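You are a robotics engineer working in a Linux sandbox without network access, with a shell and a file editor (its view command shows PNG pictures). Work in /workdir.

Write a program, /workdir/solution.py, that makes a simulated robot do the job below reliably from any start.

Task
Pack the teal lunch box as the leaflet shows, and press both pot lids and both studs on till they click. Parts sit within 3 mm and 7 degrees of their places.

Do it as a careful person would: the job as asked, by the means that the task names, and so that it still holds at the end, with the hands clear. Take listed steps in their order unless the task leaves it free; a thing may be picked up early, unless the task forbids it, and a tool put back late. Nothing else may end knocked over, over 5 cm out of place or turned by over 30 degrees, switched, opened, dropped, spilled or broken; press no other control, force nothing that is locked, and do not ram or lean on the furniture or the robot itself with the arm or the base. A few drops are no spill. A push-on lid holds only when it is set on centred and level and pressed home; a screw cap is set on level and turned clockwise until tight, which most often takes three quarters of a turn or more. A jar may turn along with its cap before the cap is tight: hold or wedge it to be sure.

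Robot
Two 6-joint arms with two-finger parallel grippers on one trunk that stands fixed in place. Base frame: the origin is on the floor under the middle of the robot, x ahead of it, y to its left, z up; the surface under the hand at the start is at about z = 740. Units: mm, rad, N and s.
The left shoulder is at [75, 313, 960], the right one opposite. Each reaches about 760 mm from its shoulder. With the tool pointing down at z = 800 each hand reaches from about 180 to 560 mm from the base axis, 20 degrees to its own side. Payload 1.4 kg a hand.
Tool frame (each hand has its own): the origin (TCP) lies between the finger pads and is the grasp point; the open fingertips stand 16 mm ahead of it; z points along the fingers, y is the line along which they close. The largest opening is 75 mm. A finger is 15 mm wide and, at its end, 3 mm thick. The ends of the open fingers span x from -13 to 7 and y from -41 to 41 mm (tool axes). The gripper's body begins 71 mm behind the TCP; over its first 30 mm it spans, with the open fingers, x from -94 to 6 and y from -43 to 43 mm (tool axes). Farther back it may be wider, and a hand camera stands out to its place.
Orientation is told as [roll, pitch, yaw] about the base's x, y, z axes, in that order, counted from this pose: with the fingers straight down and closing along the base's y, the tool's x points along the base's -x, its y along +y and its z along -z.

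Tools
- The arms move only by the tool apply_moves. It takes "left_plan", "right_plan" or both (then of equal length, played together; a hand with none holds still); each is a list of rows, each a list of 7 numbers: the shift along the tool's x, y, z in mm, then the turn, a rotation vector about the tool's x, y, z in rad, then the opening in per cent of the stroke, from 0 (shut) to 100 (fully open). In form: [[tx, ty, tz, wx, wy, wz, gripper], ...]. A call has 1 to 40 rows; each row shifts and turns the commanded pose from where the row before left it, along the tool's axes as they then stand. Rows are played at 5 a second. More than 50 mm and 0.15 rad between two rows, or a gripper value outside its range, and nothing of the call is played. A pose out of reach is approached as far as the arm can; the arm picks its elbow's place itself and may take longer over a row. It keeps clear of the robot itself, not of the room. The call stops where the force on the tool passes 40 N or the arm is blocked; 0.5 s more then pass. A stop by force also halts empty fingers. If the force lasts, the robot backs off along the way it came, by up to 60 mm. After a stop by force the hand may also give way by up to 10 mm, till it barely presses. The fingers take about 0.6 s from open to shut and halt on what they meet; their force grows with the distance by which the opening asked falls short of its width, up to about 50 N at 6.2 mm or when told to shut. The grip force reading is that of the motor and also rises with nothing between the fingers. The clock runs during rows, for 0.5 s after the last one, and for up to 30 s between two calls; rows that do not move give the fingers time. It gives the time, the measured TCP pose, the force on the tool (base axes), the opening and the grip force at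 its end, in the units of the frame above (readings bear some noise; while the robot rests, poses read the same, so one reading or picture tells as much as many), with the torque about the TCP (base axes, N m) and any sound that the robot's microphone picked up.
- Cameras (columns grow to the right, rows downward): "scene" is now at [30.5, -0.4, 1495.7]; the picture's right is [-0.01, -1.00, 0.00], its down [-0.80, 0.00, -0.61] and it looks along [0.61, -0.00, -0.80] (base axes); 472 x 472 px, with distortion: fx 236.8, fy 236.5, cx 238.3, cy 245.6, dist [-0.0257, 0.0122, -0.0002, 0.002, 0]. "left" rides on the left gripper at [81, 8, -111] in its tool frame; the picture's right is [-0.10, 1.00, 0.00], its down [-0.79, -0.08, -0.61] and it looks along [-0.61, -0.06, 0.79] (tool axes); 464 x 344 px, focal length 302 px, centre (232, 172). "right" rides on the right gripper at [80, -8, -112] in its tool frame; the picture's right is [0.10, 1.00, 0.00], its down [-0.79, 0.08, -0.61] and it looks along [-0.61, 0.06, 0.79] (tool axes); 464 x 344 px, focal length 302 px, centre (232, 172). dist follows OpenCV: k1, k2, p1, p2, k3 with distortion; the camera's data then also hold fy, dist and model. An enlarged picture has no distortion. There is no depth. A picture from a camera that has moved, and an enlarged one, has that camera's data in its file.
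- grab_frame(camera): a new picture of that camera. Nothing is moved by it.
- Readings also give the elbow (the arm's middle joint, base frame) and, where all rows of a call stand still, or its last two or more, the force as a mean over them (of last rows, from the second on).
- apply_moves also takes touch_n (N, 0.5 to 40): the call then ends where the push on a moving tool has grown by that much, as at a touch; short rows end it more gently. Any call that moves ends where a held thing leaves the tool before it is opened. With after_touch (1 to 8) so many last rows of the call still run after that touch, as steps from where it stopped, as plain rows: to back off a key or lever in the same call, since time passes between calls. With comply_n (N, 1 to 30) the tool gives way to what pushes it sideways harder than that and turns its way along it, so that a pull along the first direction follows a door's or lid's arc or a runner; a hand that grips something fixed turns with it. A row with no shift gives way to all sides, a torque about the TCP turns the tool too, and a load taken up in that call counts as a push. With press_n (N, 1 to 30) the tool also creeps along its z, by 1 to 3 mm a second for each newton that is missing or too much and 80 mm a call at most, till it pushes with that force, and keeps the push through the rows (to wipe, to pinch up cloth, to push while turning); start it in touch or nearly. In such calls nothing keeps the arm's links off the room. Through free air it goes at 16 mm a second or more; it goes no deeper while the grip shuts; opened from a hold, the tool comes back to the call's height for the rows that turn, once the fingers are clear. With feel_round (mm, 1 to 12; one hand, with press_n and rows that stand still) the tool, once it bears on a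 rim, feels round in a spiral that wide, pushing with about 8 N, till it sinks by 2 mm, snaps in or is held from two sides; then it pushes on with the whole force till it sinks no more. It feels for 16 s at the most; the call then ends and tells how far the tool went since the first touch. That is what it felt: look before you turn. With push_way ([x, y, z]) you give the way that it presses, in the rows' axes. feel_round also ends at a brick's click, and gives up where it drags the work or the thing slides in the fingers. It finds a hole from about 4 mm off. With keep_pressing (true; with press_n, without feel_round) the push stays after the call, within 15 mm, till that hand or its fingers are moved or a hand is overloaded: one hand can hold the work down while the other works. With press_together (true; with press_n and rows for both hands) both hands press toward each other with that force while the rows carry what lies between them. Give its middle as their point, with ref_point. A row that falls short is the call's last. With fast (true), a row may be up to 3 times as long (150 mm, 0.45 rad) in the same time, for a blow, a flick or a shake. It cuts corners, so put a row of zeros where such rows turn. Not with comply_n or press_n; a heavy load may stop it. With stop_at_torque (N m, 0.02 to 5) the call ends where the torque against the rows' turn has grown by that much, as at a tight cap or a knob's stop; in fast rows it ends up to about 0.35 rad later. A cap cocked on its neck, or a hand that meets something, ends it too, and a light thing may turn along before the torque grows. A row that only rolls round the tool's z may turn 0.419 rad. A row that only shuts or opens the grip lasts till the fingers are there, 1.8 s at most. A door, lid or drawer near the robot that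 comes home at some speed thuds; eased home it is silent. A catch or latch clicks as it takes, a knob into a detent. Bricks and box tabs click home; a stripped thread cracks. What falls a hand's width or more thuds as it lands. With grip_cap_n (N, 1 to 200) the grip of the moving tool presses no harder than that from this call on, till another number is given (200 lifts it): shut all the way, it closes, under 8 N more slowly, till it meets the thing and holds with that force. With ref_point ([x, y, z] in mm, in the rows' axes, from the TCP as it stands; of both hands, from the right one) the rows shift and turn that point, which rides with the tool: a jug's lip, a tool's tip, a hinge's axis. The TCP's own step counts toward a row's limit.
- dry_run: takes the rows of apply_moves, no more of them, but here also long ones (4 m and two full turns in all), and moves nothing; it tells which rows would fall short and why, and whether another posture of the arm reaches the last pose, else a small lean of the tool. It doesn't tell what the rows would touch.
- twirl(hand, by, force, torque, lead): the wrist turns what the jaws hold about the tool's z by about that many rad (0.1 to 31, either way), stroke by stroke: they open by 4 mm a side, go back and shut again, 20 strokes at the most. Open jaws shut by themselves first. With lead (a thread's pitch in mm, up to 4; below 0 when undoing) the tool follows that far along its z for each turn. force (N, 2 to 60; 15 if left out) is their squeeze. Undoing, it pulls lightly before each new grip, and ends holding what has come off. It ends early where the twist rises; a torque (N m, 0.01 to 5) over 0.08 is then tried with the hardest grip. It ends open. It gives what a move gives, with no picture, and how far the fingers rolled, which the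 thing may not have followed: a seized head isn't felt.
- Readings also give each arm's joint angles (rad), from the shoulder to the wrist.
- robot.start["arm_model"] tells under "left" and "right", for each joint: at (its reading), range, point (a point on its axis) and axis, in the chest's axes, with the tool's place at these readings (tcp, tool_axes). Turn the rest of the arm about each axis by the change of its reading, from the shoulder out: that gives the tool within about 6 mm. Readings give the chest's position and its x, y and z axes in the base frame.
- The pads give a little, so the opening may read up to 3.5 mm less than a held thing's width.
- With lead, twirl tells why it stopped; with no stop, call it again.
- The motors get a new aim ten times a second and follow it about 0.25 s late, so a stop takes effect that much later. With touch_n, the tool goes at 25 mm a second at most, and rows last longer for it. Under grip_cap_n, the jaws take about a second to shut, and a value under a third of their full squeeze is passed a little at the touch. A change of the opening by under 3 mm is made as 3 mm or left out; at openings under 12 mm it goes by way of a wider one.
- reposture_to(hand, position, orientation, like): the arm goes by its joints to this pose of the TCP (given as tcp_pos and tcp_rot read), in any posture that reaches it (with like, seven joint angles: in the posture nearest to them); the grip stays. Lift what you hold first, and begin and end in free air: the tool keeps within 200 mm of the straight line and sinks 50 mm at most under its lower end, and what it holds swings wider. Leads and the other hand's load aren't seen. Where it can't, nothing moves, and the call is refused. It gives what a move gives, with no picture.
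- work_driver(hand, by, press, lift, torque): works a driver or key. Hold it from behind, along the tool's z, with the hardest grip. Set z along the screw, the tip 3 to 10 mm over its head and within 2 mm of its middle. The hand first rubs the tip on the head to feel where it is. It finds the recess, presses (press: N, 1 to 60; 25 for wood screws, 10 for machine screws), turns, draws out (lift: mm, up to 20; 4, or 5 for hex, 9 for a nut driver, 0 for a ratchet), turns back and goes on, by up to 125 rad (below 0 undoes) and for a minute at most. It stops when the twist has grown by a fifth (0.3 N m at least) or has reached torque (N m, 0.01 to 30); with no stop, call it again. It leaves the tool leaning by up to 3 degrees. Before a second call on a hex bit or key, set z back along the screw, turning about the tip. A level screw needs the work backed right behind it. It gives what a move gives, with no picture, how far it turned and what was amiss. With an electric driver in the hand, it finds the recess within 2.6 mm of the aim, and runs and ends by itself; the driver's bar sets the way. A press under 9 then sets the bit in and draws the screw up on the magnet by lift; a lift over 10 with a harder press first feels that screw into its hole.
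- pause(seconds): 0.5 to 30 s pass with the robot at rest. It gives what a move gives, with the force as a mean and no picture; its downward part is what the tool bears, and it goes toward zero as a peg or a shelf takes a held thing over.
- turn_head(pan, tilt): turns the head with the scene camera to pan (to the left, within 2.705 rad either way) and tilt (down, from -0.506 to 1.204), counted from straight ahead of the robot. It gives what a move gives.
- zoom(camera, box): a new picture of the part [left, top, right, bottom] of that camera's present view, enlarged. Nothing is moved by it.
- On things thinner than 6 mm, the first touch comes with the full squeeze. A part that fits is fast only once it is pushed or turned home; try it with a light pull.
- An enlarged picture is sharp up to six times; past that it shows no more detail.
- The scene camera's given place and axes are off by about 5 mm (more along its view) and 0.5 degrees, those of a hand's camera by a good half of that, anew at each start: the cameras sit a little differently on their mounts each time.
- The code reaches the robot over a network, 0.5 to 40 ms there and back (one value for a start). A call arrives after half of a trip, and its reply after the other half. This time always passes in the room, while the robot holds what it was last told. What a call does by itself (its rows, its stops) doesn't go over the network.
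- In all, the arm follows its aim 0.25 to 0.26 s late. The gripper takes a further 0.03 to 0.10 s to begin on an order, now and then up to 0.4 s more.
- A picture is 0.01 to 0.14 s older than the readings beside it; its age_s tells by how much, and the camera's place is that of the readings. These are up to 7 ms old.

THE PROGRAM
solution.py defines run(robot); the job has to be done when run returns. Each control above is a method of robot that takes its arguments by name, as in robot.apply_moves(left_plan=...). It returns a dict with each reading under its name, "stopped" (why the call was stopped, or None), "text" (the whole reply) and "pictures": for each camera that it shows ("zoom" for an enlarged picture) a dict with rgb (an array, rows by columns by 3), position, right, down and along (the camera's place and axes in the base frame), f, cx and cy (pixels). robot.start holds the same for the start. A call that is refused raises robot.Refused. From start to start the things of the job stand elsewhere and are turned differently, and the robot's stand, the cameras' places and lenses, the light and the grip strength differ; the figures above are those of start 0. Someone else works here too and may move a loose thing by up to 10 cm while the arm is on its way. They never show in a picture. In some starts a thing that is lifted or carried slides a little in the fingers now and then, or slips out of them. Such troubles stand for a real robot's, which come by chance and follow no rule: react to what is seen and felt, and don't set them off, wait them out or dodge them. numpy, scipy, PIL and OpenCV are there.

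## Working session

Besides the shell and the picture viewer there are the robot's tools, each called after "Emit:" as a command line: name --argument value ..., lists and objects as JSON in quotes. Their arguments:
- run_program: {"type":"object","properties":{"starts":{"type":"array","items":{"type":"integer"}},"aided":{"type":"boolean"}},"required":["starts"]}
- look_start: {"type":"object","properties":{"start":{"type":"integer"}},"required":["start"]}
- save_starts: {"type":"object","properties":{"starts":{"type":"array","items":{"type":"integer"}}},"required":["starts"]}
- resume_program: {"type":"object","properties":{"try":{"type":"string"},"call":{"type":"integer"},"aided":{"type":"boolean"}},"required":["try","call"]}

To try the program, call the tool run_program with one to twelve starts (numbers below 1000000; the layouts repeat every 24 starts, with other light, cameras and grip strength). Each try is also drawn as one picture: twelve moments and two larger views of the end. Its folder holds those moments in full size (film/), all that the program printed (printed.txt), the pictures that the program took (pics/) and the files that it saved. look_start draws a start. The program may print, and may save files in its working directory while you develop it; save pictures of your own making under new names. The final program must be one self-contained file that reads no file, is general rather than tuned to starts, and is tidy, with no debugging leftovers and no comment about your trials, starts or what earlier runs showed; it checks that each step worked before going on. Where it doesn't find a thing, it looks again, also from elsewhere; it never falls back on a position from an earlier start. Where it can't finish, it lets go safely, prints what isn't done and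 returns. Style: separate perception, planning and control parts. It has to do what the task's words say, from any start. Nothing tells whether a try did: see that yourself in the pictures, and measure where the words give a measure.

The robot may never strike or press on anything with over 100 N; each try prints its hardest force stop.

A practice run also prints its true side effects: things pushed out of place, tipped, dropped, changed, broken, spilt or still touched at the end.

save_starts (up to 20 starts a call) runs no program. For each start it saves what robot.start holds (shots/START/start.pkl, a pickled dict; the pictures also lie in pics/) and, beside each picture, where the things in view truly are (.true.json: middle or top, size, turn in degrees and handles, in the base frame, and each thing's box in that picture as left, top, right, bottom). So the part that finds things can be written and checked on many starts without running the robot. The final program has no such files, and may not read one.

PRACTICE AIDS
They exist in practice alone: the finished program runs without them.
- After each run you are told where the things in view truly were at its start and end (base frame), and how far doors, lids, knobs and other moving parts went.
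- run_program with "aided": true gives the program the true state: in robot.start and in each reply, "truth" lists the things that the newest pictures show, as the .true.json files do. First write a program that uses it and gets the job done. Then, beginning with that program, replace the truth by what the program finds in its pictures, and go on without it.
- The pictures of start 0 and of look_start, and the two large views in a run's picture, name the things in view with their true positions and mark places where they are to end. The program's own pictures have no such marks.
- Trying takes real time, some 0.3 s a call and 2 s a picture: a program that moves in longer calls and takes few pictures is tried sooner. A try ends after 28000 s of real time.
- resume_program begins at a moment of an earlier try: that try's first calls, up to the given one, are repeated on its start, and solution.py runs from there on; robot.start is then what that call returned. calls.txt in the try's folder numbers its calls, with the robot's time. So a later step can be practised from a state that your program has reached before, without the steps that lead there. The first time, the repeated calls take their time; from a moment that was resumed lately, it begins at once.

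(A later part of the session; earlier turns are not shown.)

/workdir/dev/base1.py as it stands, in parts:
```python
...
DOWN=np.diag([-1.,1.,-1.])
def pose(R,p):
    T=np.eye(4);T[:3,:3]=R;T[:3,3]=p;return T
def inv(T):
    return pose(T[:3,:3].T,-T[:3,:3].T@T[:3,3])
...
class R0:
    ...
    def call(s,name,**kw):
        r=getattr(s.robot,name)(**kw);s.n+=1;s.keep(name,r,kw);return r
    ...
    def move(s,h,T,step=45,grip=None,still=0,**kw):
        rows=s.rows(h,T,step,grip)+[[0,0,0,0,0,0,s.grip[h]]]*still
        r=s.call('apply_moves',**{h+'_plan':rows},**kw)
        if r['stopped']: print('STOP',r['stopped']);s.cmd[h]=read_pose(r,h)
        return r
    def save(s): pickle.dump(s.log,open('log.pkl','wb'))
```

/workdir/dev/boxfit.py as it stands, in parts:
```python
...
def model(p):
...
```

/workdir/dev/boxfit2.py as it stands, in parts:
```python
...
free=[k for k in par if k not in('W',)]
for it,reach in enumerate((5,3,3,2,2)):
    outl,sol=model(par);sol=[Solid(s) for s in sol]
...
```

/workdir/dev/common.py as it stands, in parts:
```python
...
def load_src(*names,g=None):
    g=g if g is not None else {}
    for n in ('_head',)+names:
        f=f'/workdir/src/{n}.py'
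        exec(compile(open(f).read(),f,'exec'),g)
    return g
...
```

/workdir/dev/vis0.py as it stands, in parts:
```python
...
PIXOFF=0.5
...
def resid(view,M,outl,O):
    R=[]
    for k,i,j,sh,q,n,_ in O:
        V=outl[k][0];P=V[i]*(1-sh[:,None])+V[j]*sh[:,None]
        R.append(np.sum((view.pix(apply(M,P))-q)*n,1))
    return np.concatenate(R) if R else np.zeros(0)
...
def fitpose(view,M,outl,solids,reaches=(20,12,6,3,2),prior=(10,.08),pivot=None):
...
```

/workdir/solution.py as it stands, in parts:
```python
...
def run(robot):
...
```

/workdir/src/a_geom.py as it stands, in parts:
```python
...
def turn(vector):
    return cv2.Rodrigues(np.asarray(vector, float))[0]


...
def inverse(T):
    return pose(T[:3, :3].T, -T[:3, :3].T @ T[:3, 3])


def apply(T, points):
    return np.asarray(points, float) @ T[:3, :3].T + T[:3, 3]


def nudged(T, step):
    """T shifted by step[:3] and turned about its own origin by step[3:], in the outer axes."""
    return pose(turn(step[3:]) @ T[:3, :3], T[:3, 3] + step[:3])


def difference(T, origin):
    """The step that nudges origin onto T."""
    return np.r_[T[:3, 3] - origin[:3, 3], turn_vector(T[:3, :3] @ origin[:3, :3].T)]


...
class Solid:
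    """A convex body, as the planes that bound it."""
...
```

View /workdir/tmp/a.png

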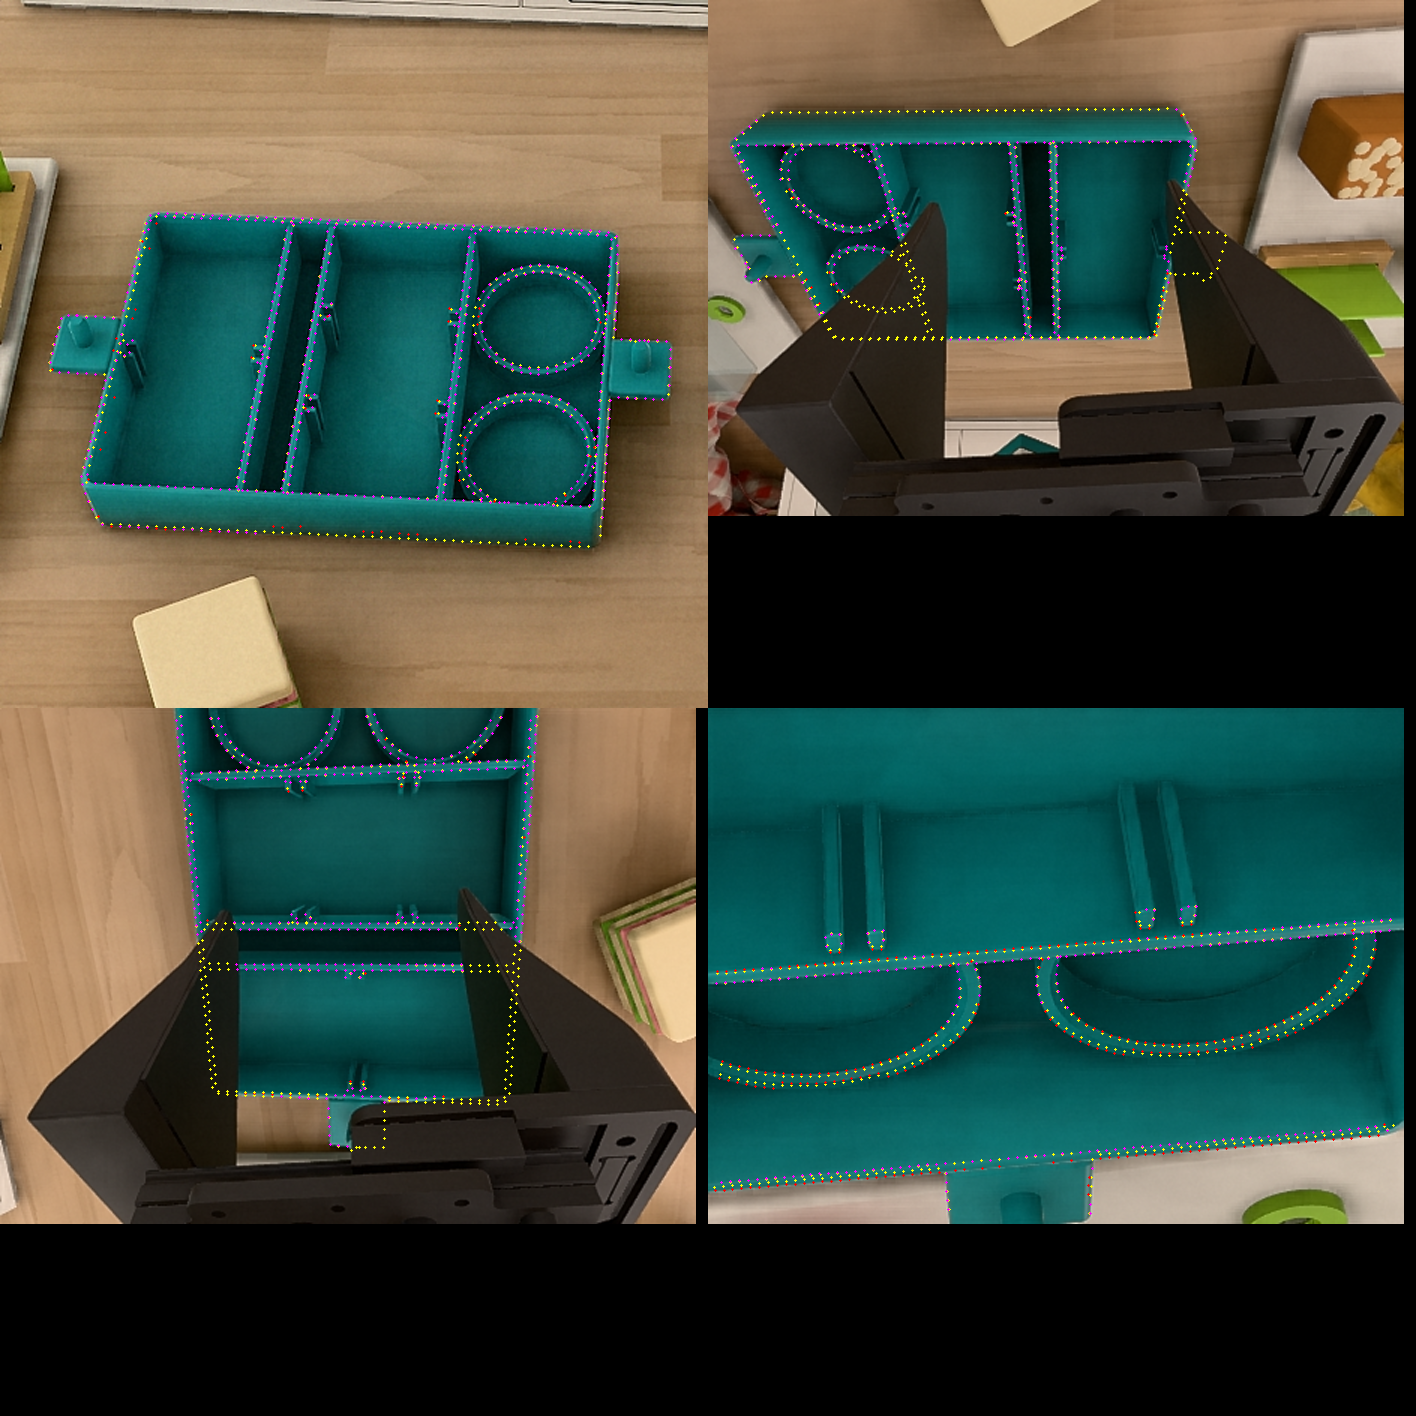

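```bash
cd /workdir
cat > src/b_kin.py <<'EOF'
# ----------------------------------------------------------------------------------------------
# Arm kinematics
# ----------------------------------------------------------------------------------------------

HANDS = ("left", "right")


class Kinematics:
    """Closed-form kinematics of one arm. Joints: azimuth, shoulder, elbow, wrist pitch, wrist swing, roll."""

    SHOULDER_OFFSET, UPPER_ARM, WRIST = 20.0, 264.0, 74.0
    FOREARM, FOREARM_BEND = np.hypot(245.0, 60.0), np.arctan2(60.0, 245.0)
    TOOL = np.array([44.0, 0.0, 166.3])  # the TCP, seen from where the last two axes cross
    LOW = np.array([-2.58, -1.53, 0.04, -1.53, -1.53, -2.059])
    HIGH = np.array([2.58, 2.05, 3.05, 1.53, 1.53, 2.059])

    def __init__(self, hand):
        self.base = np.array([60.0, 300.0 if hand == "left" else -300.0, 960.0])

    def chain(self, q):
        """Tool pose, and a point on and the direction of each joint's axis."""
        R = turn(EZ * q[0])
        shoulder = self.base + R[:, 0] * self.SHOULDER_OFFSET
        elbow = shoulder + R @ turn(EY * q[1])[:, 2] * self.UPPER_ARM
        wrist = elbow + R @ turn(EY * (q[1] + q[2] - self.FOREARM_BEND))[:, 2] * self.FOREARM
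        link = R @ turn(EY * (q[1] + q[2] + q[3]))
        cross = wrist + link[:, 2] * self.WRIST
        tool = link @ turn(EX * q[4]) @ turn(EZ * q[5])
        points = np.array([self.base, shoulder, elbow, wrist, cross, cross])
        axes = np.array([EZ, R[:, 1], R[:, 1], R[:, 1], link[:, 0], tool[:, 2]])
        return pose(tool, cross + tool @ self.TOOL), points, axes

    def joints(self, T):
        """Joint angles for tool poses (..., 4, 4), and how much of the arm's stretch is left (mm)."""
        R = T[..., :3, :3]
        cross = T[..., :3, 3] - R @ self.TOOL - self.base
        azimuth = np.arctan2(cross[..., 1], cross[..., 0])
        out = np.stack([np.cos(azimuth), np.sin(azimuth), 0 * azimuth], -1)
        side = np.stack([-np.sin(azimuth), np.cos(azimuth), 0 * azimuth], -1)
        x, y, z = R[..., 0], R[..., 1], R[..., 2]
        pitch = np.arctan2((z * out).sum(-1), z[..., 2]) % (2 * np.pi)
        swing = -np.arcsin(np.clip((z * side).sum(-1), -1, 1))
        roll = np.arctan2((x * side).sum(-1), (y * side).sum(-1))
        r = (cross * out).sum(-1) - self.SHOULDER_OFFSET - self.WRIST * np.sin(pitch)
        h = cross[..., 2] - self.WRIST * np.cos(pitch)
        span = np.hypot(r, h)
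        a, b = self.UPPER_ARM, self.FOREARM
        bend = np.arccos(np.clip((span ** 2 - a * a - b * b) / (2 * a * b), -1, 1))
        shoulder = np.arctan2(r, h) - np.arctan2(b * np.sin(bend), a + b * np.cos(bend))
        elbow = bend + self.FOREARM_BEND
        return np.stack([azimuth, shoulder, elbow, pitch - shoulder - elbow, swing, roll], -1), a + b - span

    def ease(self, T):
        """Above 0 where the arm reaches the poses; 1 or more where it is well inside all its limits."""
        q, stretch = self.joints(T)
        room = np.minimum(q - self.LOW, self.HIGH - q).min(-1)
        return np.minimum((stretch - 8.0) / 30.0, (room - 0.08) / 0.2)


EOF
cat > dev/kinfit.py <<'EOF'
from boxfit import *
load_src('a_geom','b_kin',g=globals())
Vs,par=pickle.load(open('/workdir/tmp/boxviews2.pkl','rb'))
def rp(r,h): return pose(Rotation.from_euler('xyz',r[h+'_tcp_rot']).as_matrix()@DOWN, r[h+'_tcp_pos'])
K=Kinematics('left')
outl,sol=model(par)
def torques(q):
    T,P,A=K.chain(q)
    ms=[((P[1]+P[2])/2,1.3,1),((P[2]+P[3])/2,1.0,2),((P[3]+P[4])/2,.45,3),(P[4]+T[:3,2]*10,.4,4),(apply(T,[-40,0,-95]),.6,5)]
    return np.array([sum(A[j]@np.cross(p-P[j],-EZ*m*9.81e-3) for p,m,l in ms if l>=j) for j in range(6)])
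for run in('005_start0','005_start4','005_start7'):
    V=[v for v in Vs if v.name[0]==run and v.name[2]=='left']
    Ts=[rp(v.p['state'],'left') for v in V];Q=[K.joints(T)[0] for T in Ts]
    if run=='005_start0': print(Q[0],V[0].p['state']['left_joint angles'],gap(K.chain(Q[4])[0],Ts[4]))
    X0=inverse(Ts[0])@V[0].T0;tau=[torques(q) for q in Q]
    dq=[np.sign(Q[k]-Q[k-1]) if k else np.zeros(6) for k in range(len(Q))]
    for mode in('off','grav','grav+back'):
        def cam(x,k):
            q=Q[k]+x[:6]*.01
            if 'grav' in mode: q=q+x[15:21]*tau[k]*.01
            if 'back' in mode: q=q-x[21:27]*dq[k]*.01
            return K.chain(q)[0]@X0@nudged(np.eye(4),x[6:12]*[1,1,1,.01,.01,.01])
        def box(x): return nudged(V[0].B,np.array([x[12],x[13],0,0,0,x[14]*.01]))
        def f(x):
            return np.r_[np.concatenate([difference(inverse(cam(x,k))@box(x),v.M)*[1,1,1,200,200,200] for k,v in enumerate(V)]),x[:6]/5,x[6:9]/2,x[9:12]/.5,x[12:14]/.5,x[14]/.6,x[15:]/5]
        x=least_squares(f,np.zeros(27)).x
        print(run,mode,'off',x[:6],'he',x[6:12],'grav',x[15:21],'back',x[21:])
        E=np.array([difference(box(x)@inverse(v.M)@inverse(X0),cam(x,k)@inverse(X0))*[1,1,1,57.3,57.3,57.3] for k,v in enumerate(V)])
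        print('   rms',np.sqrt((E**2).mean(0)))
    print(E.T)
print(np.array(tau).T)
EOF
cd dev; time python3 kinfit.py
```

```text
[-0.41  0.6   1.18  1.36  0.   -0.41] [0.412, 0.6, 0.0, 1.18, 1.358, 1.567, 0.41] (np.float64(2.842170943040401e-14), np.float64(1.3122948089438758e-14))
005_start0 off off [-1.16 -3.67  7.5  -9.57 -1.25 -1.95] he [ 0.06  4.78 -5.82 -0.63 -0.3  -0.26] grav [0. 0. 0. 0. 0. 0.] back [0. 0. 0. 0. 0. 0.]
   rms [1.87 2.07 1.97 0.32 0.3  0.13]
005_start0 grav off [-1.12 -9.29  2.85 -9.71 -1.07 -2.05] he [-0.24  3.94 -2.44 -0.04 -0.16 -0.12] grav [ 0.    0.38  1.3  -1.88  4.94  0.  ] back [0. 0. 0. 0. 0. 0.]
   rms [1.47 2.05 1.61 0.36 0.31 0.13]
005_start0 grav+back off [-1.11 -9.31  4.25 -9.69 -1.1  -2.  ] he [-0.27  3.93 -2.52 -0.03 -0.2  -0.15] grav [ 0.    0.39  0.99 -1.71  5.1   0.  ] back [ 0.04  0.07  0.03  0.01 -0.04  0.21]
   rms [1.49 1.99 1.54 0.37 0.3  0.09]
[[-1.54  0.54  0.87 -1.69  0.14  0.1  -1.13 -0.19 -3.03 -2.23 -0.29 -1.57  2.54  0.44]
 [-1.82 -2.47  0.36 -0.86 -2.49 -3.38  0.85  4.06  1.18  1.88  1.61 -1.17  0.64  0.96]
 [-0.54 -0.97 -1.02 -0.81 -0.14 -0.68  0.96  0.44  0.15 -1.1  -1.2  -0.66  3.75  3.42]
 [ 0.27  0.17  0.2  -0.07  0.47  0.16  0.1  -0.98 -0.12 -0.45 -0.4   0.04  0.1   0.4 ]
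 [-0.26 -0.02 -0.   -0.23  0.02 -0.09 -0.23 -0.01 -0.45 -0.54 -0.12 -0.34  0.67  0.23]
 [ 0.01 -0.06  0.05 -0.01 -0.13  0.09  0.02  0.07  0.22  0.13  0.01  0.07  0.02 -0.03]]
005_start4 off off [ 0.73  3.8  -4.74  5.64 -1.37  1.61] he [-0.42 -4.22 -1.24 -0.96  0.74  0.62] grav [0. 0. 0. 0. 0. 0.] back [0. 0. 0. 0. 0. 0.]
   rms [3.24 3.16 2.18 0.65 0.7  0.34]
005_start4 grav off [ 0.79  4.77 -3.9   5.76 -1.49  2.04] he [-0.38 -4.13 -1.73 -1.12  0.72  0.61] grav [-0.   -0.06 -0.27  2.17 -3.53  0.01] back [0. 0. 0. 0. 0. 0.]
   rms [3.27 3.16 2.17 0.62 0.7  0.34]
005_start4 grav+back off [ 0.81  4.96 -1.69  5.62 -1.56  1.76] he [-0.45 -3.97 -2.5  -0.97  0.62  0.53] grav [ 0.   -0.05 -0.78  2.48 -2.21  0.04] back [ 0.34  0.14  0.12  0.09 -0.15  0.1 ]
   rms [3.43 2.37 2.17 0.63 0.7  0.35]
[[ -0.56  -0.14   1.73   1.32   1.26   1.42   2.35  -0.66   0.31   0.49   0.94  -1.06 -11.97   2.18]
 [ -0.39   1.42   0.44  -0.48   0.49  -1.36  -1.7    6.03  -0.17  -0.27  -1.81  -0.64  -4.21  -3.63]
 [ -1.63  -1.7    0.49  -0.09  -0.43   0.28   0.53   2.43   0.59   0.27   0.36  -0.16  -6.69   2.83]
 [  0.03  -0.04  -0.27   0.05   0.28   0.37   0.66  -1.9   -0.35   0.35   0.33   0.01   0.76   0.48]
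 [ -0.12   0.17   0.18   0.03   0.34   0.34   0.81  -0.6    0.1    0.18   0.46  -0.06  -2.19   0.73]
 [ -0.12  -0.16   0.13  -0.42  -0.06  -0.19  -0.16   0.82  -0.37   0.26   0.08  -0.23   0.68  -0.03]]
005_start7 off off [ 1.34  1.54 -1.43  2.19  1.6  -3.69] he [-1.18  0.78 -1.95 -0.45  0.24  0.26] grav [0. 0. 0. 0. 0. 0.] back [0. 0. 0. 0. 0. 0.]
   rms [0.89 0.53 0.98 0.15 0.15 0.1 ]
005_start7 grav off [ 1.39  1.62 -2.13  2.66  1.73 -3.57] he [-1.12 -0.11 -0.8  -0.39  0.31  0.31] grav [-0.   -0.02  0.05  2.12  2.15 -0.  ] back [0. 0. 0. 0. 0. 0.]
   rms [0.85 0.54 0.98 0.13 0.15 0.11]
005_start7 grav+back off [ 1.37  1.26 -0.56  2.69  1.63 -3.68] he [-1.18 -0.11 -0.77 -0.38  0.23  0.24] grav [-0.    0.02 -0.28  1.49  1.53  0.  ] back [ 0.01  0.12 -0.02  0.03  0.02 -0.01]
   rms [0.83 0.55 0.85 0.12 0.15 0.1 ]
[[-1.1  -0.45 -0.1  -0.24 -0.69  0.04  0.88  0.73  0.57  0.56  0.89 -1.98 -0.97  0.26]
 [-0.73  0.3   0.26  0.21 -0.33 -0.84  0.43 -0.22  0.22  0.2   0.7  -0.75  0.36 -1.09]
 [-0.4  -0.88 -0.14 -0.68 -0.25 -0.51  0.09 -0.23  0.4   0.48  0.47 -0.79 -1.18  2.38]
 [-0.02  0.01 -0.01 -0.05  0.15 -0.06  0.01  0.2   0.15 -0.16 -0.14  0.15 -0.03  0.21]
 [-0.29 -0.15  0.03 -0.02 -0.08  0.08  0.07  0.1   0.08  0.14  0.17 -0.28 -0.16  0.09]
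 [-0.11 -0.02  0.15 -0.1  -0.12 -0.14  0.02 -0.16  0.17  0.01  0.01  0.02  0.14 -0.01]]
[[ 0.    0.    0.    0.    0.    0.    0.    0.    0.    0.    0.    0.    0.    0.  ]
 [ 9.34  9.42  9.99 10.9  10.2  10.15 10.71 11.   10.8  10.61 10.61  9.41  5.69  9.26]
 [ 4.81  4.72  4.66  4.77  4.89  4.72  4.88  4.87  4.82  4.74  4.57  4.8   4.79  4.8 ]
 [-0.01 -0.02 -0.02 -0.02  0.2  -0.01  0.06  0.14 -0.    0.01  0.08 -0.02 -0.02 -0.01]
 [-0.01 -0.01 -0.01 -0.01 -0.    0.02 -0.05 -0.13 -0.02 -0.18 -0.21 -0.01 -0.    0.02]
 [ 0.    0.    0.    0.   -0.    0.   -0.   -0.   -0.   -0.    0.    0.    0.   -0.  ]]
real	0m3.922s
user	0m4.015s
sys	0m0.072s
```

```bash
cd /workdir; cat > dev/boxfit3.py <<'EOF'
from boxfit import *
Vs,par=pickle.load(open('/workdir/tmp/boxviews2.pkl','rb'))
outl,sol=model(par);sol=[Solid(s) for s in sol]
rng=np.random.default_rng(0)
for v in Vs:
    if v.parent is not v: continue
    best=None
    for t in range(6):
        M0=v.M if t==0 else nudged(v.M,rng.normal(size=6)*[2,2,3,.02,.02,.02])
        M,O=fitpose(v,M0,outl,sol,(2,2) if t==0 else (14,7,7,4,3,2,2),prior=(100,1))
        r=resid(v,M,outl,O);s=np.sum(1/(1+(r/.4)**2))
        if t==0: s0=s
        if best is None or s>best[0]: best=(s,M,len(r),np.median(abs(r)))
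    if best[0]>s0*1.05: print(v.name,round(s0),round(best[0]),best[2],best[3].round(2))
    v.M=best[1]
pickle.dump(Vs,open('/workdir/tmp/boxviews.pkl','wb'))
EOF
cd dev; python3 boxfit3.py; sed -i 's/^free=/par.update(pickle.load(open("\/workdir\/tmp\/boxviews2.pkl","rb"))[1])\nfree=/; s/(5,3,3,2,2)/(2,2,2,2)/' boxfit2.py; python3 boxfit2.py; sed -i 's/^print(np.array(tau).T)//' kinfit.py; python3 kinfit.py
```

```text
('005_start0', 11, 'left', False) 150 332 432 0.18
('005_start4', 11, 'left', False) 119 265 429 0.32
('006_start8', 19, 'left', False) 160 275 435 0.27
0 0.196 bias 0.12
1 0.192 bias 0.12
2 0.189 bias 0.12
3 0.187 bias 0.12
{'L': 217.38, 'W': 146.0, 'H': 31.26, 'wall': 2.71, 'cr': 6.14, 'er': 1.58, 'p1': -41.88, 'p2': -22.88, 'p3': 42.17, 'pt': 2.74, 'ph': 29.5, 'tabw': 27.39, 'tabz': 31.31, 'tabt': 5.44, 'pegx': 122.15, 'pegr': 3.82, 'ringx': 74.74, 'ringy': 34.97, 'ro': 29.99, 'ri': 26.5, 'rh': 12.75, 'ribh': 27.42, 'ribd': 5.03, 'ribw': 2.24, 'gap': 4.25, 'sy': 24.02, 'end': 134.95, 'pegz': 47.05}
[[2521.9  2531.6  2328.8  2333.3  2091.2  2095.1  1152.4  1139.8  1127.4   926.1   786.    917.9  1139.8  1127.4  1115.3   934.4   790.4   909.8 ]
 [   0.83    0.69    0.32   -0.37    0.03    0.18    0.51    0.16   -0.33   -0.39   -0.45    0.15    0.07   -0.03    0.67    0.11    0.1     0.06]
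 [   0.46    0.2     1.06    0.53    0.72    0.71   -0.28   -0.77    0.34   -0.14    0.05    0.13   -0.43   -0.94   -0.47    0.22    0.51    0.05]]
[-0.41  0.6   1.18  1.36  0.   -0.41] [0.412, 0.6, 0.0, 1.18, 1.358, 1.567, 0.41] (np.float64(2.842170943040401e-14), np.float64(1.3122948089438758e-14))
005_start0 off off [-1.34 -3.67  7.12 -9.1  -1.48 -2.16] he [ 0.43  4.77 -4.9  -0.52 -0.37 -0.35] grav [0. 0. 0. 0. 0. 0.] back [0. 0. 0. 0. 0. 0.]
   rms [1.72 1.53 1.78 0.22 0.32 0.13]
005_start0 grav off [-1.31 -9.73  2.32 -9.13 -1.24 -2.32] he [ 0.1   3.58 -0.92  0.14 -0.2  -0.19] grav [-0.    0.4   1.34 -1.83  6.43  0.  ] back [0. 0. 0. 0. 0. 0.]
   rms [1.31 1.49 1.36 0.19 0.31 0.12]
005_start0 grav+back off [-1.31 -9.79  3.3  -9.09 -1.24 -2.18] he [ 0.09  3.54 -0.89  0.14 -0.22 -0.2 ] grav [-0.    0.41  1.12 -1.55  6.75 -0.  ] back [-0.04  0.05  0.04  0.02 -0.06  0.16]
   rms [1.29 1.46 1.33 0.2  0.3  0.12]
[[-1.02  0.33  0.5  -1.46 -0.3   0.2  -1.14 -0.41 -2.39 -1.84 -0.34 -0.97  2.77  0.71]
 [-1.7  -2.41  0.51 -0.46 -1.85 -1.98  2.02  0.3   1.17  1.08  1.83 -0.85  0.52  1.46]
 [-0.31 -0.76 -0.7  -0.96 -0.24 -0.58  0.61  0.11 -0.03 -0.53 -0.72 -0.61  4.11  1.92]
 [ 0.22  0.12  0.13  0.01  0.35 -0.05 -0.11 -0.15 -0.03 -0.19 -0.5   0.    0.06  0.16]
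 [-0.17  0.01  0.05 -0.28  0.03  0.05 -0.28 -0.18 -0.44 -0.44 -0.13 -0.26  0.75  0.09]
 [ 0.03 -0.12  0.03  0.08 -0.16  0.06  0.03  0.11  0.27  0.14 -0.05  0.16 -0.01 -0.1 ]]
005_start4 off off [ 0.29  3.76 -5.37  6.53 -1.86  0.98] he [ 0.77 -3.34  0.72 -0.38  0.33  0.19] grav [0. 0. 0. 0. 0. 0.] back [0. 0. 0. 0. 0. 0.]
   rms [1.34 1.37 1.56 0.15 0.28 0.14]
005_start4 grav off [ 0.34  6.55 -5.3   7.06 -1.86  1.34] he [ 1.01 -3.91  0.31 -0.66  0.34  0.17] grav [ 0.   -0.21 -0.26  3.69 -1.56 -0.01] back [0. 0. 0. 0. 0. 0.]
   rms [1.33 1.36 1.42 0.18 0.24 0.14]
005_start4 grav+back off [ 0.34  6.33 -4.22  7.04 -1.93  1.07] he [ 0.88 -3.84  0.04 -0.59  0.24  0.1 ] grav [-0.   -0.18 -0.51  2.92 -1.45  0.01] back [ 0.21  0.13  0.02  0.1  -0.01  0.08]
   rms [1.24 1.16 1.38 0.17 0.26 0.16]
[[-0.76 -0.73 -0.1   0.69  0.22  0.1   1.51  0.96  0.98  0.97  0.93 -0.93 -3.58 -0.39]
 [-0.7   1.31  0.91  0.15  1.19  0.5   0.37 -1.17 -0.11 -0.54 -1.32 -0.28 -1.83 -2.67]
 [-1.31 -1.07  0.47 -0.82 -0.62 -0.52 -0.68  0.83 -0.37  0.85  1.2   0.89 -3.61  2.25]
 [ 0.04 -0.07 -0.2   0.12  0.04 -0.12  0.12  0.45 -0.05  0.23  0.04  0.18 -0.01  0.11]
 [-0.34 -0.09  0.03 -0.06 -0.11  0.05  0.42  0.09  0.2   0.12  0.41 -0.06 -0.61  0.06]
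 [-0.01  0.06  0.14 -0.23 -0.07 -0.11 -0.02 -0.18 -0.19  0.23  0.02 -0.04  0.37  0.04]]
005_start7 off off [ 1.38  1.68 -1.57  2.29  1.62 -3.71] he [-1.21  0.9  -2.22 -0.44  0.26  0.27] grav [0. 0. 0. 0. 0. 0.] back [0. 0. 0. 0. 0. 0.]
   rms [0.75 0.51 0.65 0.14 0.13 0.1 ]
005_start7 grav off [ 1.42  1.88 -2.37  2.78  1.77 -3.64] he [-1.15 -0.05 -1.05 -0.39  0.33  0.32] grav [ 0.   -0.03  0.07  2.    2.57  0.  ] back [0. 0. 0. 0. 0. 0.]
   rms [0.67 0.52 0.64 0.12 0.13 0.1 ]
005_start7 grav+back off [ 1.41  1.55 -0.78  2.8   1.68 -3.72] he [-1.19 -0.02 -1.06 -0.37  0.25  0.26] grav [ 0.    0.01 -0.27  1.44  1.91  0.  ] back [ 0.01  0.11 -0.03  0.01  0.02 -0.02]
   rms [0.65 0.53 0.52 0.11 0.12 0.1 ]
[[-0.72 -0.35 -0.04 -0.05 -0.59  0.11  0.76  0.5   0.61  0.65  0.62 -1.58 -0.69  0.13]
 [-0.62  0.44  0.53 -0.   -0.18 -0.22  0.39 -0.08  0.01 -0.12  0.55 -0.61  0.39 -1.41]
 [-0.1  -0.6  -0.04 -0.54 -0.18 -0.29 -0.13 -0.22  0.3   0.52  0.54 -0.5  -0.74  1.23]
 [-0.04 -0.02 -0.07  0.01  0.12 -0.12  0.02  0.16  0.22 -0.07 -0.1   0.11 -0.01  0.16]
 [-0.21 -0.11  0.07  0.02 -0.05  0.14  0.05  0.04  0.04  0.23  0.09 -0.2  -0.09 -0.03]
 [-0.13 -0.04  0.11 -0.09 -0.14 -0.13  0.04 -0.14  0.16  0.04  0.03 -0.    0.13 -0.02]]
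```

```bash
cd /workdir; cat > dev/kinfit2.py <<'EOF'
from boxfit import *
load_src('a_geom','b_kin',g=globals())
Vs,par=pickle.load(open('/workdir/tmp/boxviews2.pkl','rb'))
def rp(r,h): return pose(Rotation.from_euler('xyz',r[h+'_tcp_rot']).as_matrix()@DOWN, r[h+'_tcp_pos'])
K=Kinematics('left')
outl,sol=model(par);sol=[Solid(s) for s in sol]
for run in('005_start0','005_start4','005_start7'):
    V=[v for v in Vs if v.name[0]==run and v.name[2]=='left']
    Ts=[rp(v.p['state'],'left') for v in V];Q=[K.joints(T)[0] for T in Ts]
    X0=inverse(Ts[0])@V[0].T0
    E=np.array([difference(v.B@inverse(v.M)@inverse(X0),Ts[k])*[1,1,1,57.3,57.3,57.3] for k,v in enumerate(V)])
    print(run);print(E.T)
    # intrinsics
    def f(x):
        R=[]
        for k,v in enumerate(V):
            v.f,v.cx,v.cy=301.5+x[0],232+x[1],172+x[2]
            R.append(resid(v,nudged(v.M,x[3+6*k:9+6*k]*[1,1,1,.01,.01,.01]),outl,v.O))
        return np.concatenate(R)
    s=least_squares(f,np.zeros(3+6*len(V)),loss='cauchy',f_scale=.4);print('df,dcx,dcy',s.x[:3])
print(np.array(Q).T)
EOF
cd dev; python3 kinfit2.py
```

```text
005_start0
[[ 0.45  0.98  1.42  0.78 -0.47 -2.05 -1.79 -1.22  0.46 -1.72 -1.35  0.43  0.95 -1.56]
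 [-7.46 -7.64 -4.66 -7.1  -8.37 -8.46 -3.5  -4.33 -2.64  1.18  2.64 -6.69 -3.89 -4.9 ]
 [ 1.99  2.35  2.75  2.29  4.79  4.59  6.04  6.52  3.82  2.17  3.9   1.41  2.64  5.71]
 [-0.75 -0.88 -0.43 -1.07 -0.92 -0.66 -0.03 -0.01 -0.64  0.37  0.36 -0.92  0.01  0.46]
 [-3.68 -3.57 -3.47 -3.44 -3.16 -3.29 -3.35 -3.21 -3.87 -3.79 -3.59 -3.76 -3.7  -3.44]
 [ 1.21  1.    1.33  1.16  1.19  1.37  1.35  1.22  1.34  1.29  1.16  1.42  1.3   1.21]]
df,dcx,dcy [ 1.22 -0.36  0.53]
005_start4
[[-1.69 -0.76 -1.64  0.06 -0.75  2.95  2.3   2.26 -1.25 -1.14 -0.43 -1.36 -4.08  0.04]
 [ 5.57  7.99  6.47  7.58  8.21  6.4   6.32  6.33  4.86 -0.02 -1.56  6.55  3.19  3.73]
 [-2.86 -2.55 -1.68 -3.78 -5.16 -2.97 -4.57 -4.89 -5.91 -5.45 -5.64 -1.19 -0.31  1.49]
 [ 2.39  2.26  1.93  2.49  2.53  1.63  1.51  2.01  2.41  2.12  1.74  2.53  1.69  1.19]
 [ 1.48  1.73  2.02  1.39  1.93  2.06  2.64  2.31  2.31  2.69  3.14  1.79  2.25  2.67]
 [-0.4  -0.27 -0.35 -0.54 -0.34 -0.57 -0.41 -0.3  -0.51 -0.32 -0.48 -0.28 -0.11 -0.42]]
df,dcx,dcy [-3.36  0.02 -1.19]
005_start7
[[-1.42 -0.91 -0.77 -0.71 -3.48 -3.28 -3.16 -3.28  2.05  3.31  3.36 -2.16 -1.21 -3.31]
 [ 0.58  1.6   1.73  1.99  2.57  4.07  5.26  5.7   3.06  4.35  5.76  0.6  -0.2   0.62]
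 [ 1.05  0.74  1.01  0.19 -1.14 -0.7  -0.64 -1.01 -0.16  0.23  0.62  0.31  2.02  1.61]
 [-0.19 -0.18 -0.35 -0.03 -0.27 -0.78 -0.76 -0.4   0.16 -0.12 -0.39 -0.02 -0.59 -0.84]
 [ 1.17  1.24  1.36  1.35  1.66  1.51  1.71  2.18  1.72  2.63  2.64  1.22  1.2   1.02]
 [ 2.52  2.63  2.75  2.59  2.35  2.52  2.63  2.38  2.84  2.5   2.37  2.65  2.77  2.62]]
df,dcx,dcy [ 0.29 -0.09 -0.65]
[[-0.41 -0.41 -0.32 -0.48 -0.45 -0.38 -0.24 -0.3  -0.37 -0.2  -0.13 -0.41 -0.13 -0.06]
 [ 0.6   0.63  0.73  0.87  0.72  0.74  0.81  0.87  0.84  0.82  0.85  0.61  0.11  0.59]
 [ 1.18  1.37  1.33  1.08  1.33  1.27  1.04  1.14  0.98  1.19  1.33  1.17  1.77  1.31]
 [ 1.36  1.14  1.08  1.19  0.92  1.13  1.24  1.02  1.32  1.12  0.9   1.36  1.26  1.23]
 [ 0.    0.    0.    0.    0.01  0.    0.17  0.33  0.    0.34  0.43  0.    0.   -0.  ]
 [-0.4  -0.41 -0.32 -0.48  0.07  1.19  1.32  1.25 -1.41 -1.59 -1.71 -0.42 -0.14  0.98]]
```

```bash
cd /workdir; cat > dev/kinfit3.py <<'EOF'
from boxfit import *
load_src('a_geom','b_kin',g=globals())
Vs,par=pickle.load(open('/workdir/tmp/boxviews2.pkl','rb'))
def rp(r,h): return pose(Rotation.from_euler('xyz',r[h+'_tcp_rot']).as_matrix()@DOWN, r[h+'_tcp_pos'])
K=Kinematics('left')
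outl,sol=model(par);sol=[Solid(s) for s in sol]
def torques(q):
    T,P,A=K.chain(q)
    ms=[((P[1]+P[2])/2,1.3,1),((P[2]+P[3])/2,1.0,2),((P[3]+P[4])/2,.45,3),(P[4]+T[:3,2]*10,.4,4),(apply(T,[-40,0,-95]),.6,5)]
    return np.array([sum(A[j]@np.cross(p-P[j],-EZ*m*9.81e-3) for p,m,l in ms if l>=j) for j in range(6)])
S=np.array([1,1,1,.01,.01,.01])
for run in('005_start0','005_start4','005_start7'):
    V=[v for v in Vs if v.name[0]==run and v.name[2]=='left']
    Ts=[rp(v.p['state'],'left') for v in V];Q=[K.joints(T)[0] for T in Ts];tau=[torques(q) for q in Q]
    X0=inverse(Ts[0])@V[0].T0
    W=[]
    for v in V:
        r=resid(v,v.M,outl,v.O);J=np.array([(resid(v,nudged(v.M,e*1e-4),outl,v.O)-r)/1e-4 for e in np.eye(6)]).T
        w=1/(1+(r/.4)**2);C=np.linalg.inv((J*w[:,None]).T@J)*1.0**2+np.diag([.15]*3+[.0007]*3)**2
        W.append(np.linalg.cholesky(np.linalg.inv(C)).T)
    dq=[np.sign(Q[k]-Q[k-1]) if k else np.zeros(6) for k in range(len(Q))]
    for mode in(['off'],['off','grav'],['off','world'],['off','base'],['off','tool'],['off','gain'],['off','sg'],['off','back'],['off','base','grav'],['off','world','grav'],['off','world','grav','back']):
        def cam(x,k):
            p=dict(zip(mode,x[9:].reshape(-1,6)))
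            q=Q[k]+p['off']*.01
            if 'grav' in p: q=q+p['grav']*tau[k]*[0,.002,.002,.01,.01,0]
            if 'sg' in p: q=q+p['sg']*np.tanh(tau[k]/.03)*.003
            if 'gain' in p: q=q+p['gain']*(Q[k]-Q[0])*.01
            if 'back' in p: q=q-p['back']*dq[k]*.003
            T=K.chain(q)[0]
            if 'world' in p: T=nudged(T,p['world']*S)
            if 'base' in p: T=nudged(pose(p=K.base),p['base']*S*[3,3,3,1,1,1])@pose(p=-K.base)@T
            if 'tool' in p: T=T@nudged(np.eye(4),p['tool']*S)
            return T@X0@nudged(np.eye(4),x[:6]*S)
        def box(x): return nudged(V[0].B,np.array([x[6],x[7],0,0,0,x[8]*.01]))
        def f(x):
            return np.r_[np.concatenate([W[k]@difference(inverse(cam(x,k))@box(x),v.M) for k,v in enumerate(V)]),x[:3]/2,x[3:6]/.5,x[6:8]/.5,x[8]/.6,x[9:]/5]
        s=least_squares(f,np.zeros(9+6*len(mode)));x=s.x
        E=np.array([difference(box(x)@inverse(v.M)@inverse(X0),cam(x,k)@inverse(X0))*[1,1,1,57.3,57.3,57.3] for k,v in enumerate(V)])
        print(run[-1],'+'.join(mode).ljust(20),round(s.cost),np.sqrt((E**2).mean(0)),'he',x[:6].round(1),x[9:].round(1))
EOF
cd dev; python3 kinfit3.py
```

```text
0 off                  513 [1.31 0.82 0.81 0.21 0.51 0.12] he [ 0.4  5.4 -4.7 -0.4 -0.2 -0.2] [-1.3  0.1  0.9 -6.2 -1.2 -1.6]
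0 off+grav             328 [0.89 0.92 0.88 0.15 0.29 0.11] he [ 0.   4.2 -1.2  0.1 -0.  -0. ] [-1.3 -6.4 -0.9 -7.9 -1.  -1.9  0.   1.5  6.5 -1.4  6.2  0. ]
0 off+world            207 [0.42 0.65 0.86 0.17 0.18 0.11] he [ 0.5  5.7 -3.9 -0.2 -0.1 -0.2] [  0.4   0.6  -1.3  -4.7  -0.6  -1.2 -14.9  -2.7  -3.2   0.5  -0.7  -0. ]
0 off+base             183 [0.35 0.73 0.55 0.16 0.14 0.12] he [ 0.6  5.  -3.3 -0.3 -0.2 -0.2] [ 0.4  0.9 -1.3 -5.1 -0.8 -1.3 -5.7 -1.8 -0.9  0.6 -0.6  0.4]
0 off+tool             507 [1.33 0.82 0.82 0.21 0.52 0.12] he [-0.   0.8 -0.7 -0.1 -0.  -0. ] [-1.3  0.1  0.9 -6.2 -1.2 -0.9 -1.6 -0.3 -6.4  0.3 -0.3 -0.7]
0 off+gain             253 [0.91 0.85 1.3  0.22 0.4  0.17] he [-0.2  1.6  1.3 -0.2  0.   0. ] [-1.2 -5.1  6.6 -7.6 -0.9 -1.4  1.7  1.3 -1.3 -0.8 -3.   0.1]
0 off+sg               439 [1.14 0.69 0.77 0.2  0.42 0.12] he [ 0.5  4.6 -3.2 -0.2 -0.2 -0.3] [-1.4 -0.4  0.9 -6.1 -1.  -1.9  0.  -0.1  0.3  0.1  1.8 -0.9]
0 off+back             457 [1.35 0.75 0.67 0.21 0.45 0.1 ] he [ 0.8  6.7 -6.2 -0.4 -0.3 -0.3] [-1.4 -0.3  2.3 -7.4 -1.3 -1.7  0.1  0.2  0.2 -0.3 -0.2  0.2]
0 off+base+grav        148 [0.37 0.7  0.6  0.16 0.15 0.12] he [ 0.2  1.5  1.5 -0.1 -0.1 -0.1] [ 0.4  1.8 -4.9 -6.4 -0.7 -1.2 -6.1 -1.6  2.2  0.1 -1.   0.4 -0.  -0.1  4.6  0.4  5.7  0. ]
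0 off+world+grav       162 [0.5  0.66 0.81 0.17 0.21 0.11] he [ 0.2  1.4  1.7 -0.   0.  -0. ] [  0.6  -0.5  -3.8  -6.2  -0.3  -1.5 -15.3  -2.8   5.6   0.5  -0.4  -0.6   0.    0.2   4.2   0.6   6.3   0. ]
0 off+world+grav+back  112 [0.48 0.58 0.79 0.16 0.18 0.08] he [ 0.3  1.6  1.7  0.1 -0.1 -0.1] [  0.7   0.1  -3.7  -6.1  -0.3  -1.  -16.3  -2.8   6.5   0.6  -0.5  -0.2  -0.    0.2   3.5   0.6   6.9  -0.    0.2   0.2   0.1   0.2  -0.5   0.4]
4 off                  465 [0.89 0.82 1.15 0.19 0.22 0.14] he [ 0.9 -3.7 -0.2 -0.6  0.3  0.1] [ 0.4  1.6 -1.5  5.1 -1.7  0.8]
4 off+grav             365 [0.84 0.91 1.2  0.22 0.21 0.15] he [ 1.  -5.8  2.3 -0.6  0.4  0.2] [ 0.5  2.8 -3.5  6.3 -1.5  1.3 -0.  -0.5  0.3  3.9  1.8  0. ]
4 off+world            239 [0.94 0.79 1.28 0.19 0.22 0.14] he [ 1.2 -1.6 -2.8 -0.6  0.2  0. ] [-0.4  0.2  0.7  5.2 -1.6  0.4 13.8 -2.  -4.1 -0.  -0.8  0.2]
4 off+base             230 [0.86 0.77 1.23 0.21 0.19 0.14] he [ 1.4 -1.7 -2.9 -0.7  0.1 -0.1] [-0.4  1.6  0.4  4.7 -1.7  0.1  4.2 -0.2 -1.8 -0.2 -1.6 -0.4]
4 off+tool             463 [0.88 0.82 1.14 0.19 0.22 0.14] he [ 0.2 -0.4 -0.   0.   0.   0. ] [ 0.4  1.6 -1.5  5.1 -1.7  0.7  2.   1.3  1.4 -0.2 -0.7  0.1]
4 off+gain             296 [1.72 0.78 1.38 0.21 0.34 0.24] he [ 0.6 -5.2  1.1 -0.7  0.4  0.3] [ 0.6  4.8 -7.   7.5 -1.5  0.6 -1.9 -2.6 -0.4 -2.4 -1.2  0.2]
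4 off+sg               333 [0.92 0.83 1.28 0.25 0.28 0.15] he [ 0.5 -5.6  3.1 -0.2  0.5  0.3] [ 0.6  0.7 -1.6  5.6 -1.2  0.8  0.   0.2 -0.5  1.2  2.3  0.7]
4 off+back             299 [0.77 0.99 1.14 0.21 0.28 0.15] he [ 1.1 -4.1  0.4 -0.4  0.1 -0. ] [ 0.5  2.5 -3.4  6.  -1.8  1.   0.4  0.5 -0.2  0.4 -0.3  0.2]
4 off+base+grav        178 [0.83 0.7  1.31 0.19 0.22 0.14] he [ 1.1 -5.2  1.9 -0.5  0.3  0.1] [-0.1  1.2 -2.7  3.8 -1.5  0.6  3.9 -0.6  0.9 -0.2 -1.  -0.1  0.  -0.   3.9  2.1  4.3  0. ]
4 off+world+grav       186 [0.78 0.76 1.36 0.2  0.23 0.14] he [ 0.9 -5.2  1.8 -0.5  0.3  0.2] [-0.  -1.1 -1.8  3.7 -1.5  1.  13.  -3.   2.3  0.1 -0.1  0.3 -0.   0.3  3.8  2.2  4.3  0. ]
4 off+world+grav+back  144 [0.81 0.7  1.17 0.17 0.28 0.14] he [ 1.  -4.8  1.3 -0.4  0.2  0. ] [ 0.1 -0.2 -0.5  4.3 -1.4  1.2 11.3 -2.7  1.8  0.3 -0.2  0.4 -0.   0.3  1.2  2.   3.7  0.   0.2  0.4  0.   0.2 -0.4  0.2]
7 off                  218 [0.91 0.49 0.67 0.19 0.19 0.1 ] he [-1.5  1.9 -3.2 -0.4  0.4  0.4] [ 1.5  1.5 -0.8  1.8  1.9 -3.9]
7 off+grav             145 [0.58 0.55 0.71 0.19 0.15 0.11] he [-1.2 -0.2 -0.5 -0.3  0.4  0.4] [ 1.5  0.8 -3.6  2.2  2.  -3.9  0.  -0.   3.   1.7  4.5  0. ]
7 off+world            176 [0.7  0.51 0.65 0.17 0.18 0.1 ] he [-1.3  3.3 -5.2 -0.5  0.2  0.2] [ 0.5  0.8 -0.5  2.4  1.8 -3.1  4.   2.7 -5.2  0.1 -0.2  1.2]
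7 off+base             153 [0.46 0.51 0.4  0.15 0.15 0.09] he [-0.8  2.3 -4.3 -0.6  0.2  0.1] [ 0.3 -0.  -0.4  2.3  2.2 -4.1  1.3  0.9 -1.6  0.9  0.2  0.2]
7 off+tool             215 [0.92 0.49 0.67 0.19 0.2  0.1 ] he [-0.2  0.3 -0.4 -0.  -0.  -0. ] [ 1.5  1.5 -0.8  1.8  1.9 -2.2  0.2 -1.5 -3.5 -0.5 -0.4 -1.6]
7 off+gain             164 [0.88 0.55 0.7  0.19 0.22 0.09] he [-1.6 -1.2  0.1 -0.5  0.5  0.5] [ 1.6  1.7 -2.6  3.4  2.1 -4.   0.  -0.7 -0.3 -1.5 -2.1  0.2]
7 off+sg               144 [0.77 0.46 0.67 0.2  0.16 0.11] he [-1.5  0.9 -1.5 -0.1  0.4  0.4] [ 1.5  0.9 -0.7  1.9  2.1 -4.1 -0.   0.3 -0.2  0.3  1.8  0. ]
7 off+back             139 [0.8  0.52 0.5  0.17 0.15 0.1 ] he [-1.3  1.4 -2.5 -0.3  0.2  0.2] [ 1.4  1.6 -1.2  1.9  1.7 -4.   0.1  0.4 -0.1 -0.   0.4 -0.1]
7 off+base+grav        120 [0.56 0.49 0.5  0.16 0.17 0.1 ] he [-1.1 -0.9  0.1 -0.4  0.3  0.3] [ 0.4  0.9 -3.8  1.7  2.3 -3.8  0.9  0.8  0.9  0.7  0.1  0.4 -0.  -0.2  3.7  1.5  4.5  0. ]
7 off+world+grav       133 [0.68 0.53 0.69 0.18 0.19 0.1 ] he [-1.5 -0.7  0.  -0.4  0.3  0.4] [ 0.9  0.6 -3.9  1.3  2.1 -3.1  3.   2.3  2.8  0.1  0.2  0.9  0.   0.   4.3  1.5  5.2  0. ]
7 off+world+grav+back  107 [0.67 0.53 0.5  0.15 0.2  0.1 ] he [-1.6 -0.4 -0.6 -0.4  0.2  0.2] [ 0.8  0.9 -0.9  1.7  2.1 -2.8  1.7  3.1  1.4  0.5  0.3  1.2  0.   0.1  0.1  0.9  2.9 -0.   0.2  0.4 -0.1  0.1  0.2 -0. ]
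```

```bash
cd /workdir
cat dev/base1.py > solution.py; cat >> solution.py <<'EOF'
def run(robot):
    R=R0(robot)
    sc=robot.start['pictures']['scene']
    def zoom_at(p,half):
        v=np.array(p)-sc['position'];u=sc['cx']+sc['f']*(v@sc['right'])/(v@sc['along']);w=sc['cy']+sc['f']*(v@sc['down'])/(v@sc['along'])
        return R.call('zoom',camera='scene',box=[int(u-half),int(w-half),int(u+half),int(w+half)])
    for g in (100,70,40,15,0):
        rows={h+'_plan':R.rows(h,tool([270,s*430,900],s*30,-10),grip=g,n=12 if g==100 else 3) for h,s in(('left',1),('right',-1))}
        R.call('apply_moves',**rows)
        R.call('grab_frame',camera='left');R.call('grab_frame',camera='right')
    zoom_at([790,50,850],60)
    # tool at right angles to the scene camera's view
    for yaw,lean,side,g in((-90,55,0,100),(-90,55,0,0),(0,55,0,100),(0,55,0,0),(-60,80,0,100)):
        T=tool([380,0,1000],yaw,lean,side) if yaw else tool([480,150,1000],yaw,lean,side)
        r=R.move('left',T,grip=g,still=3);zoom_at(T[:3,3]-T[:3,2]*60,55)
    R.save()
EOF
```

```text
(no output)
```

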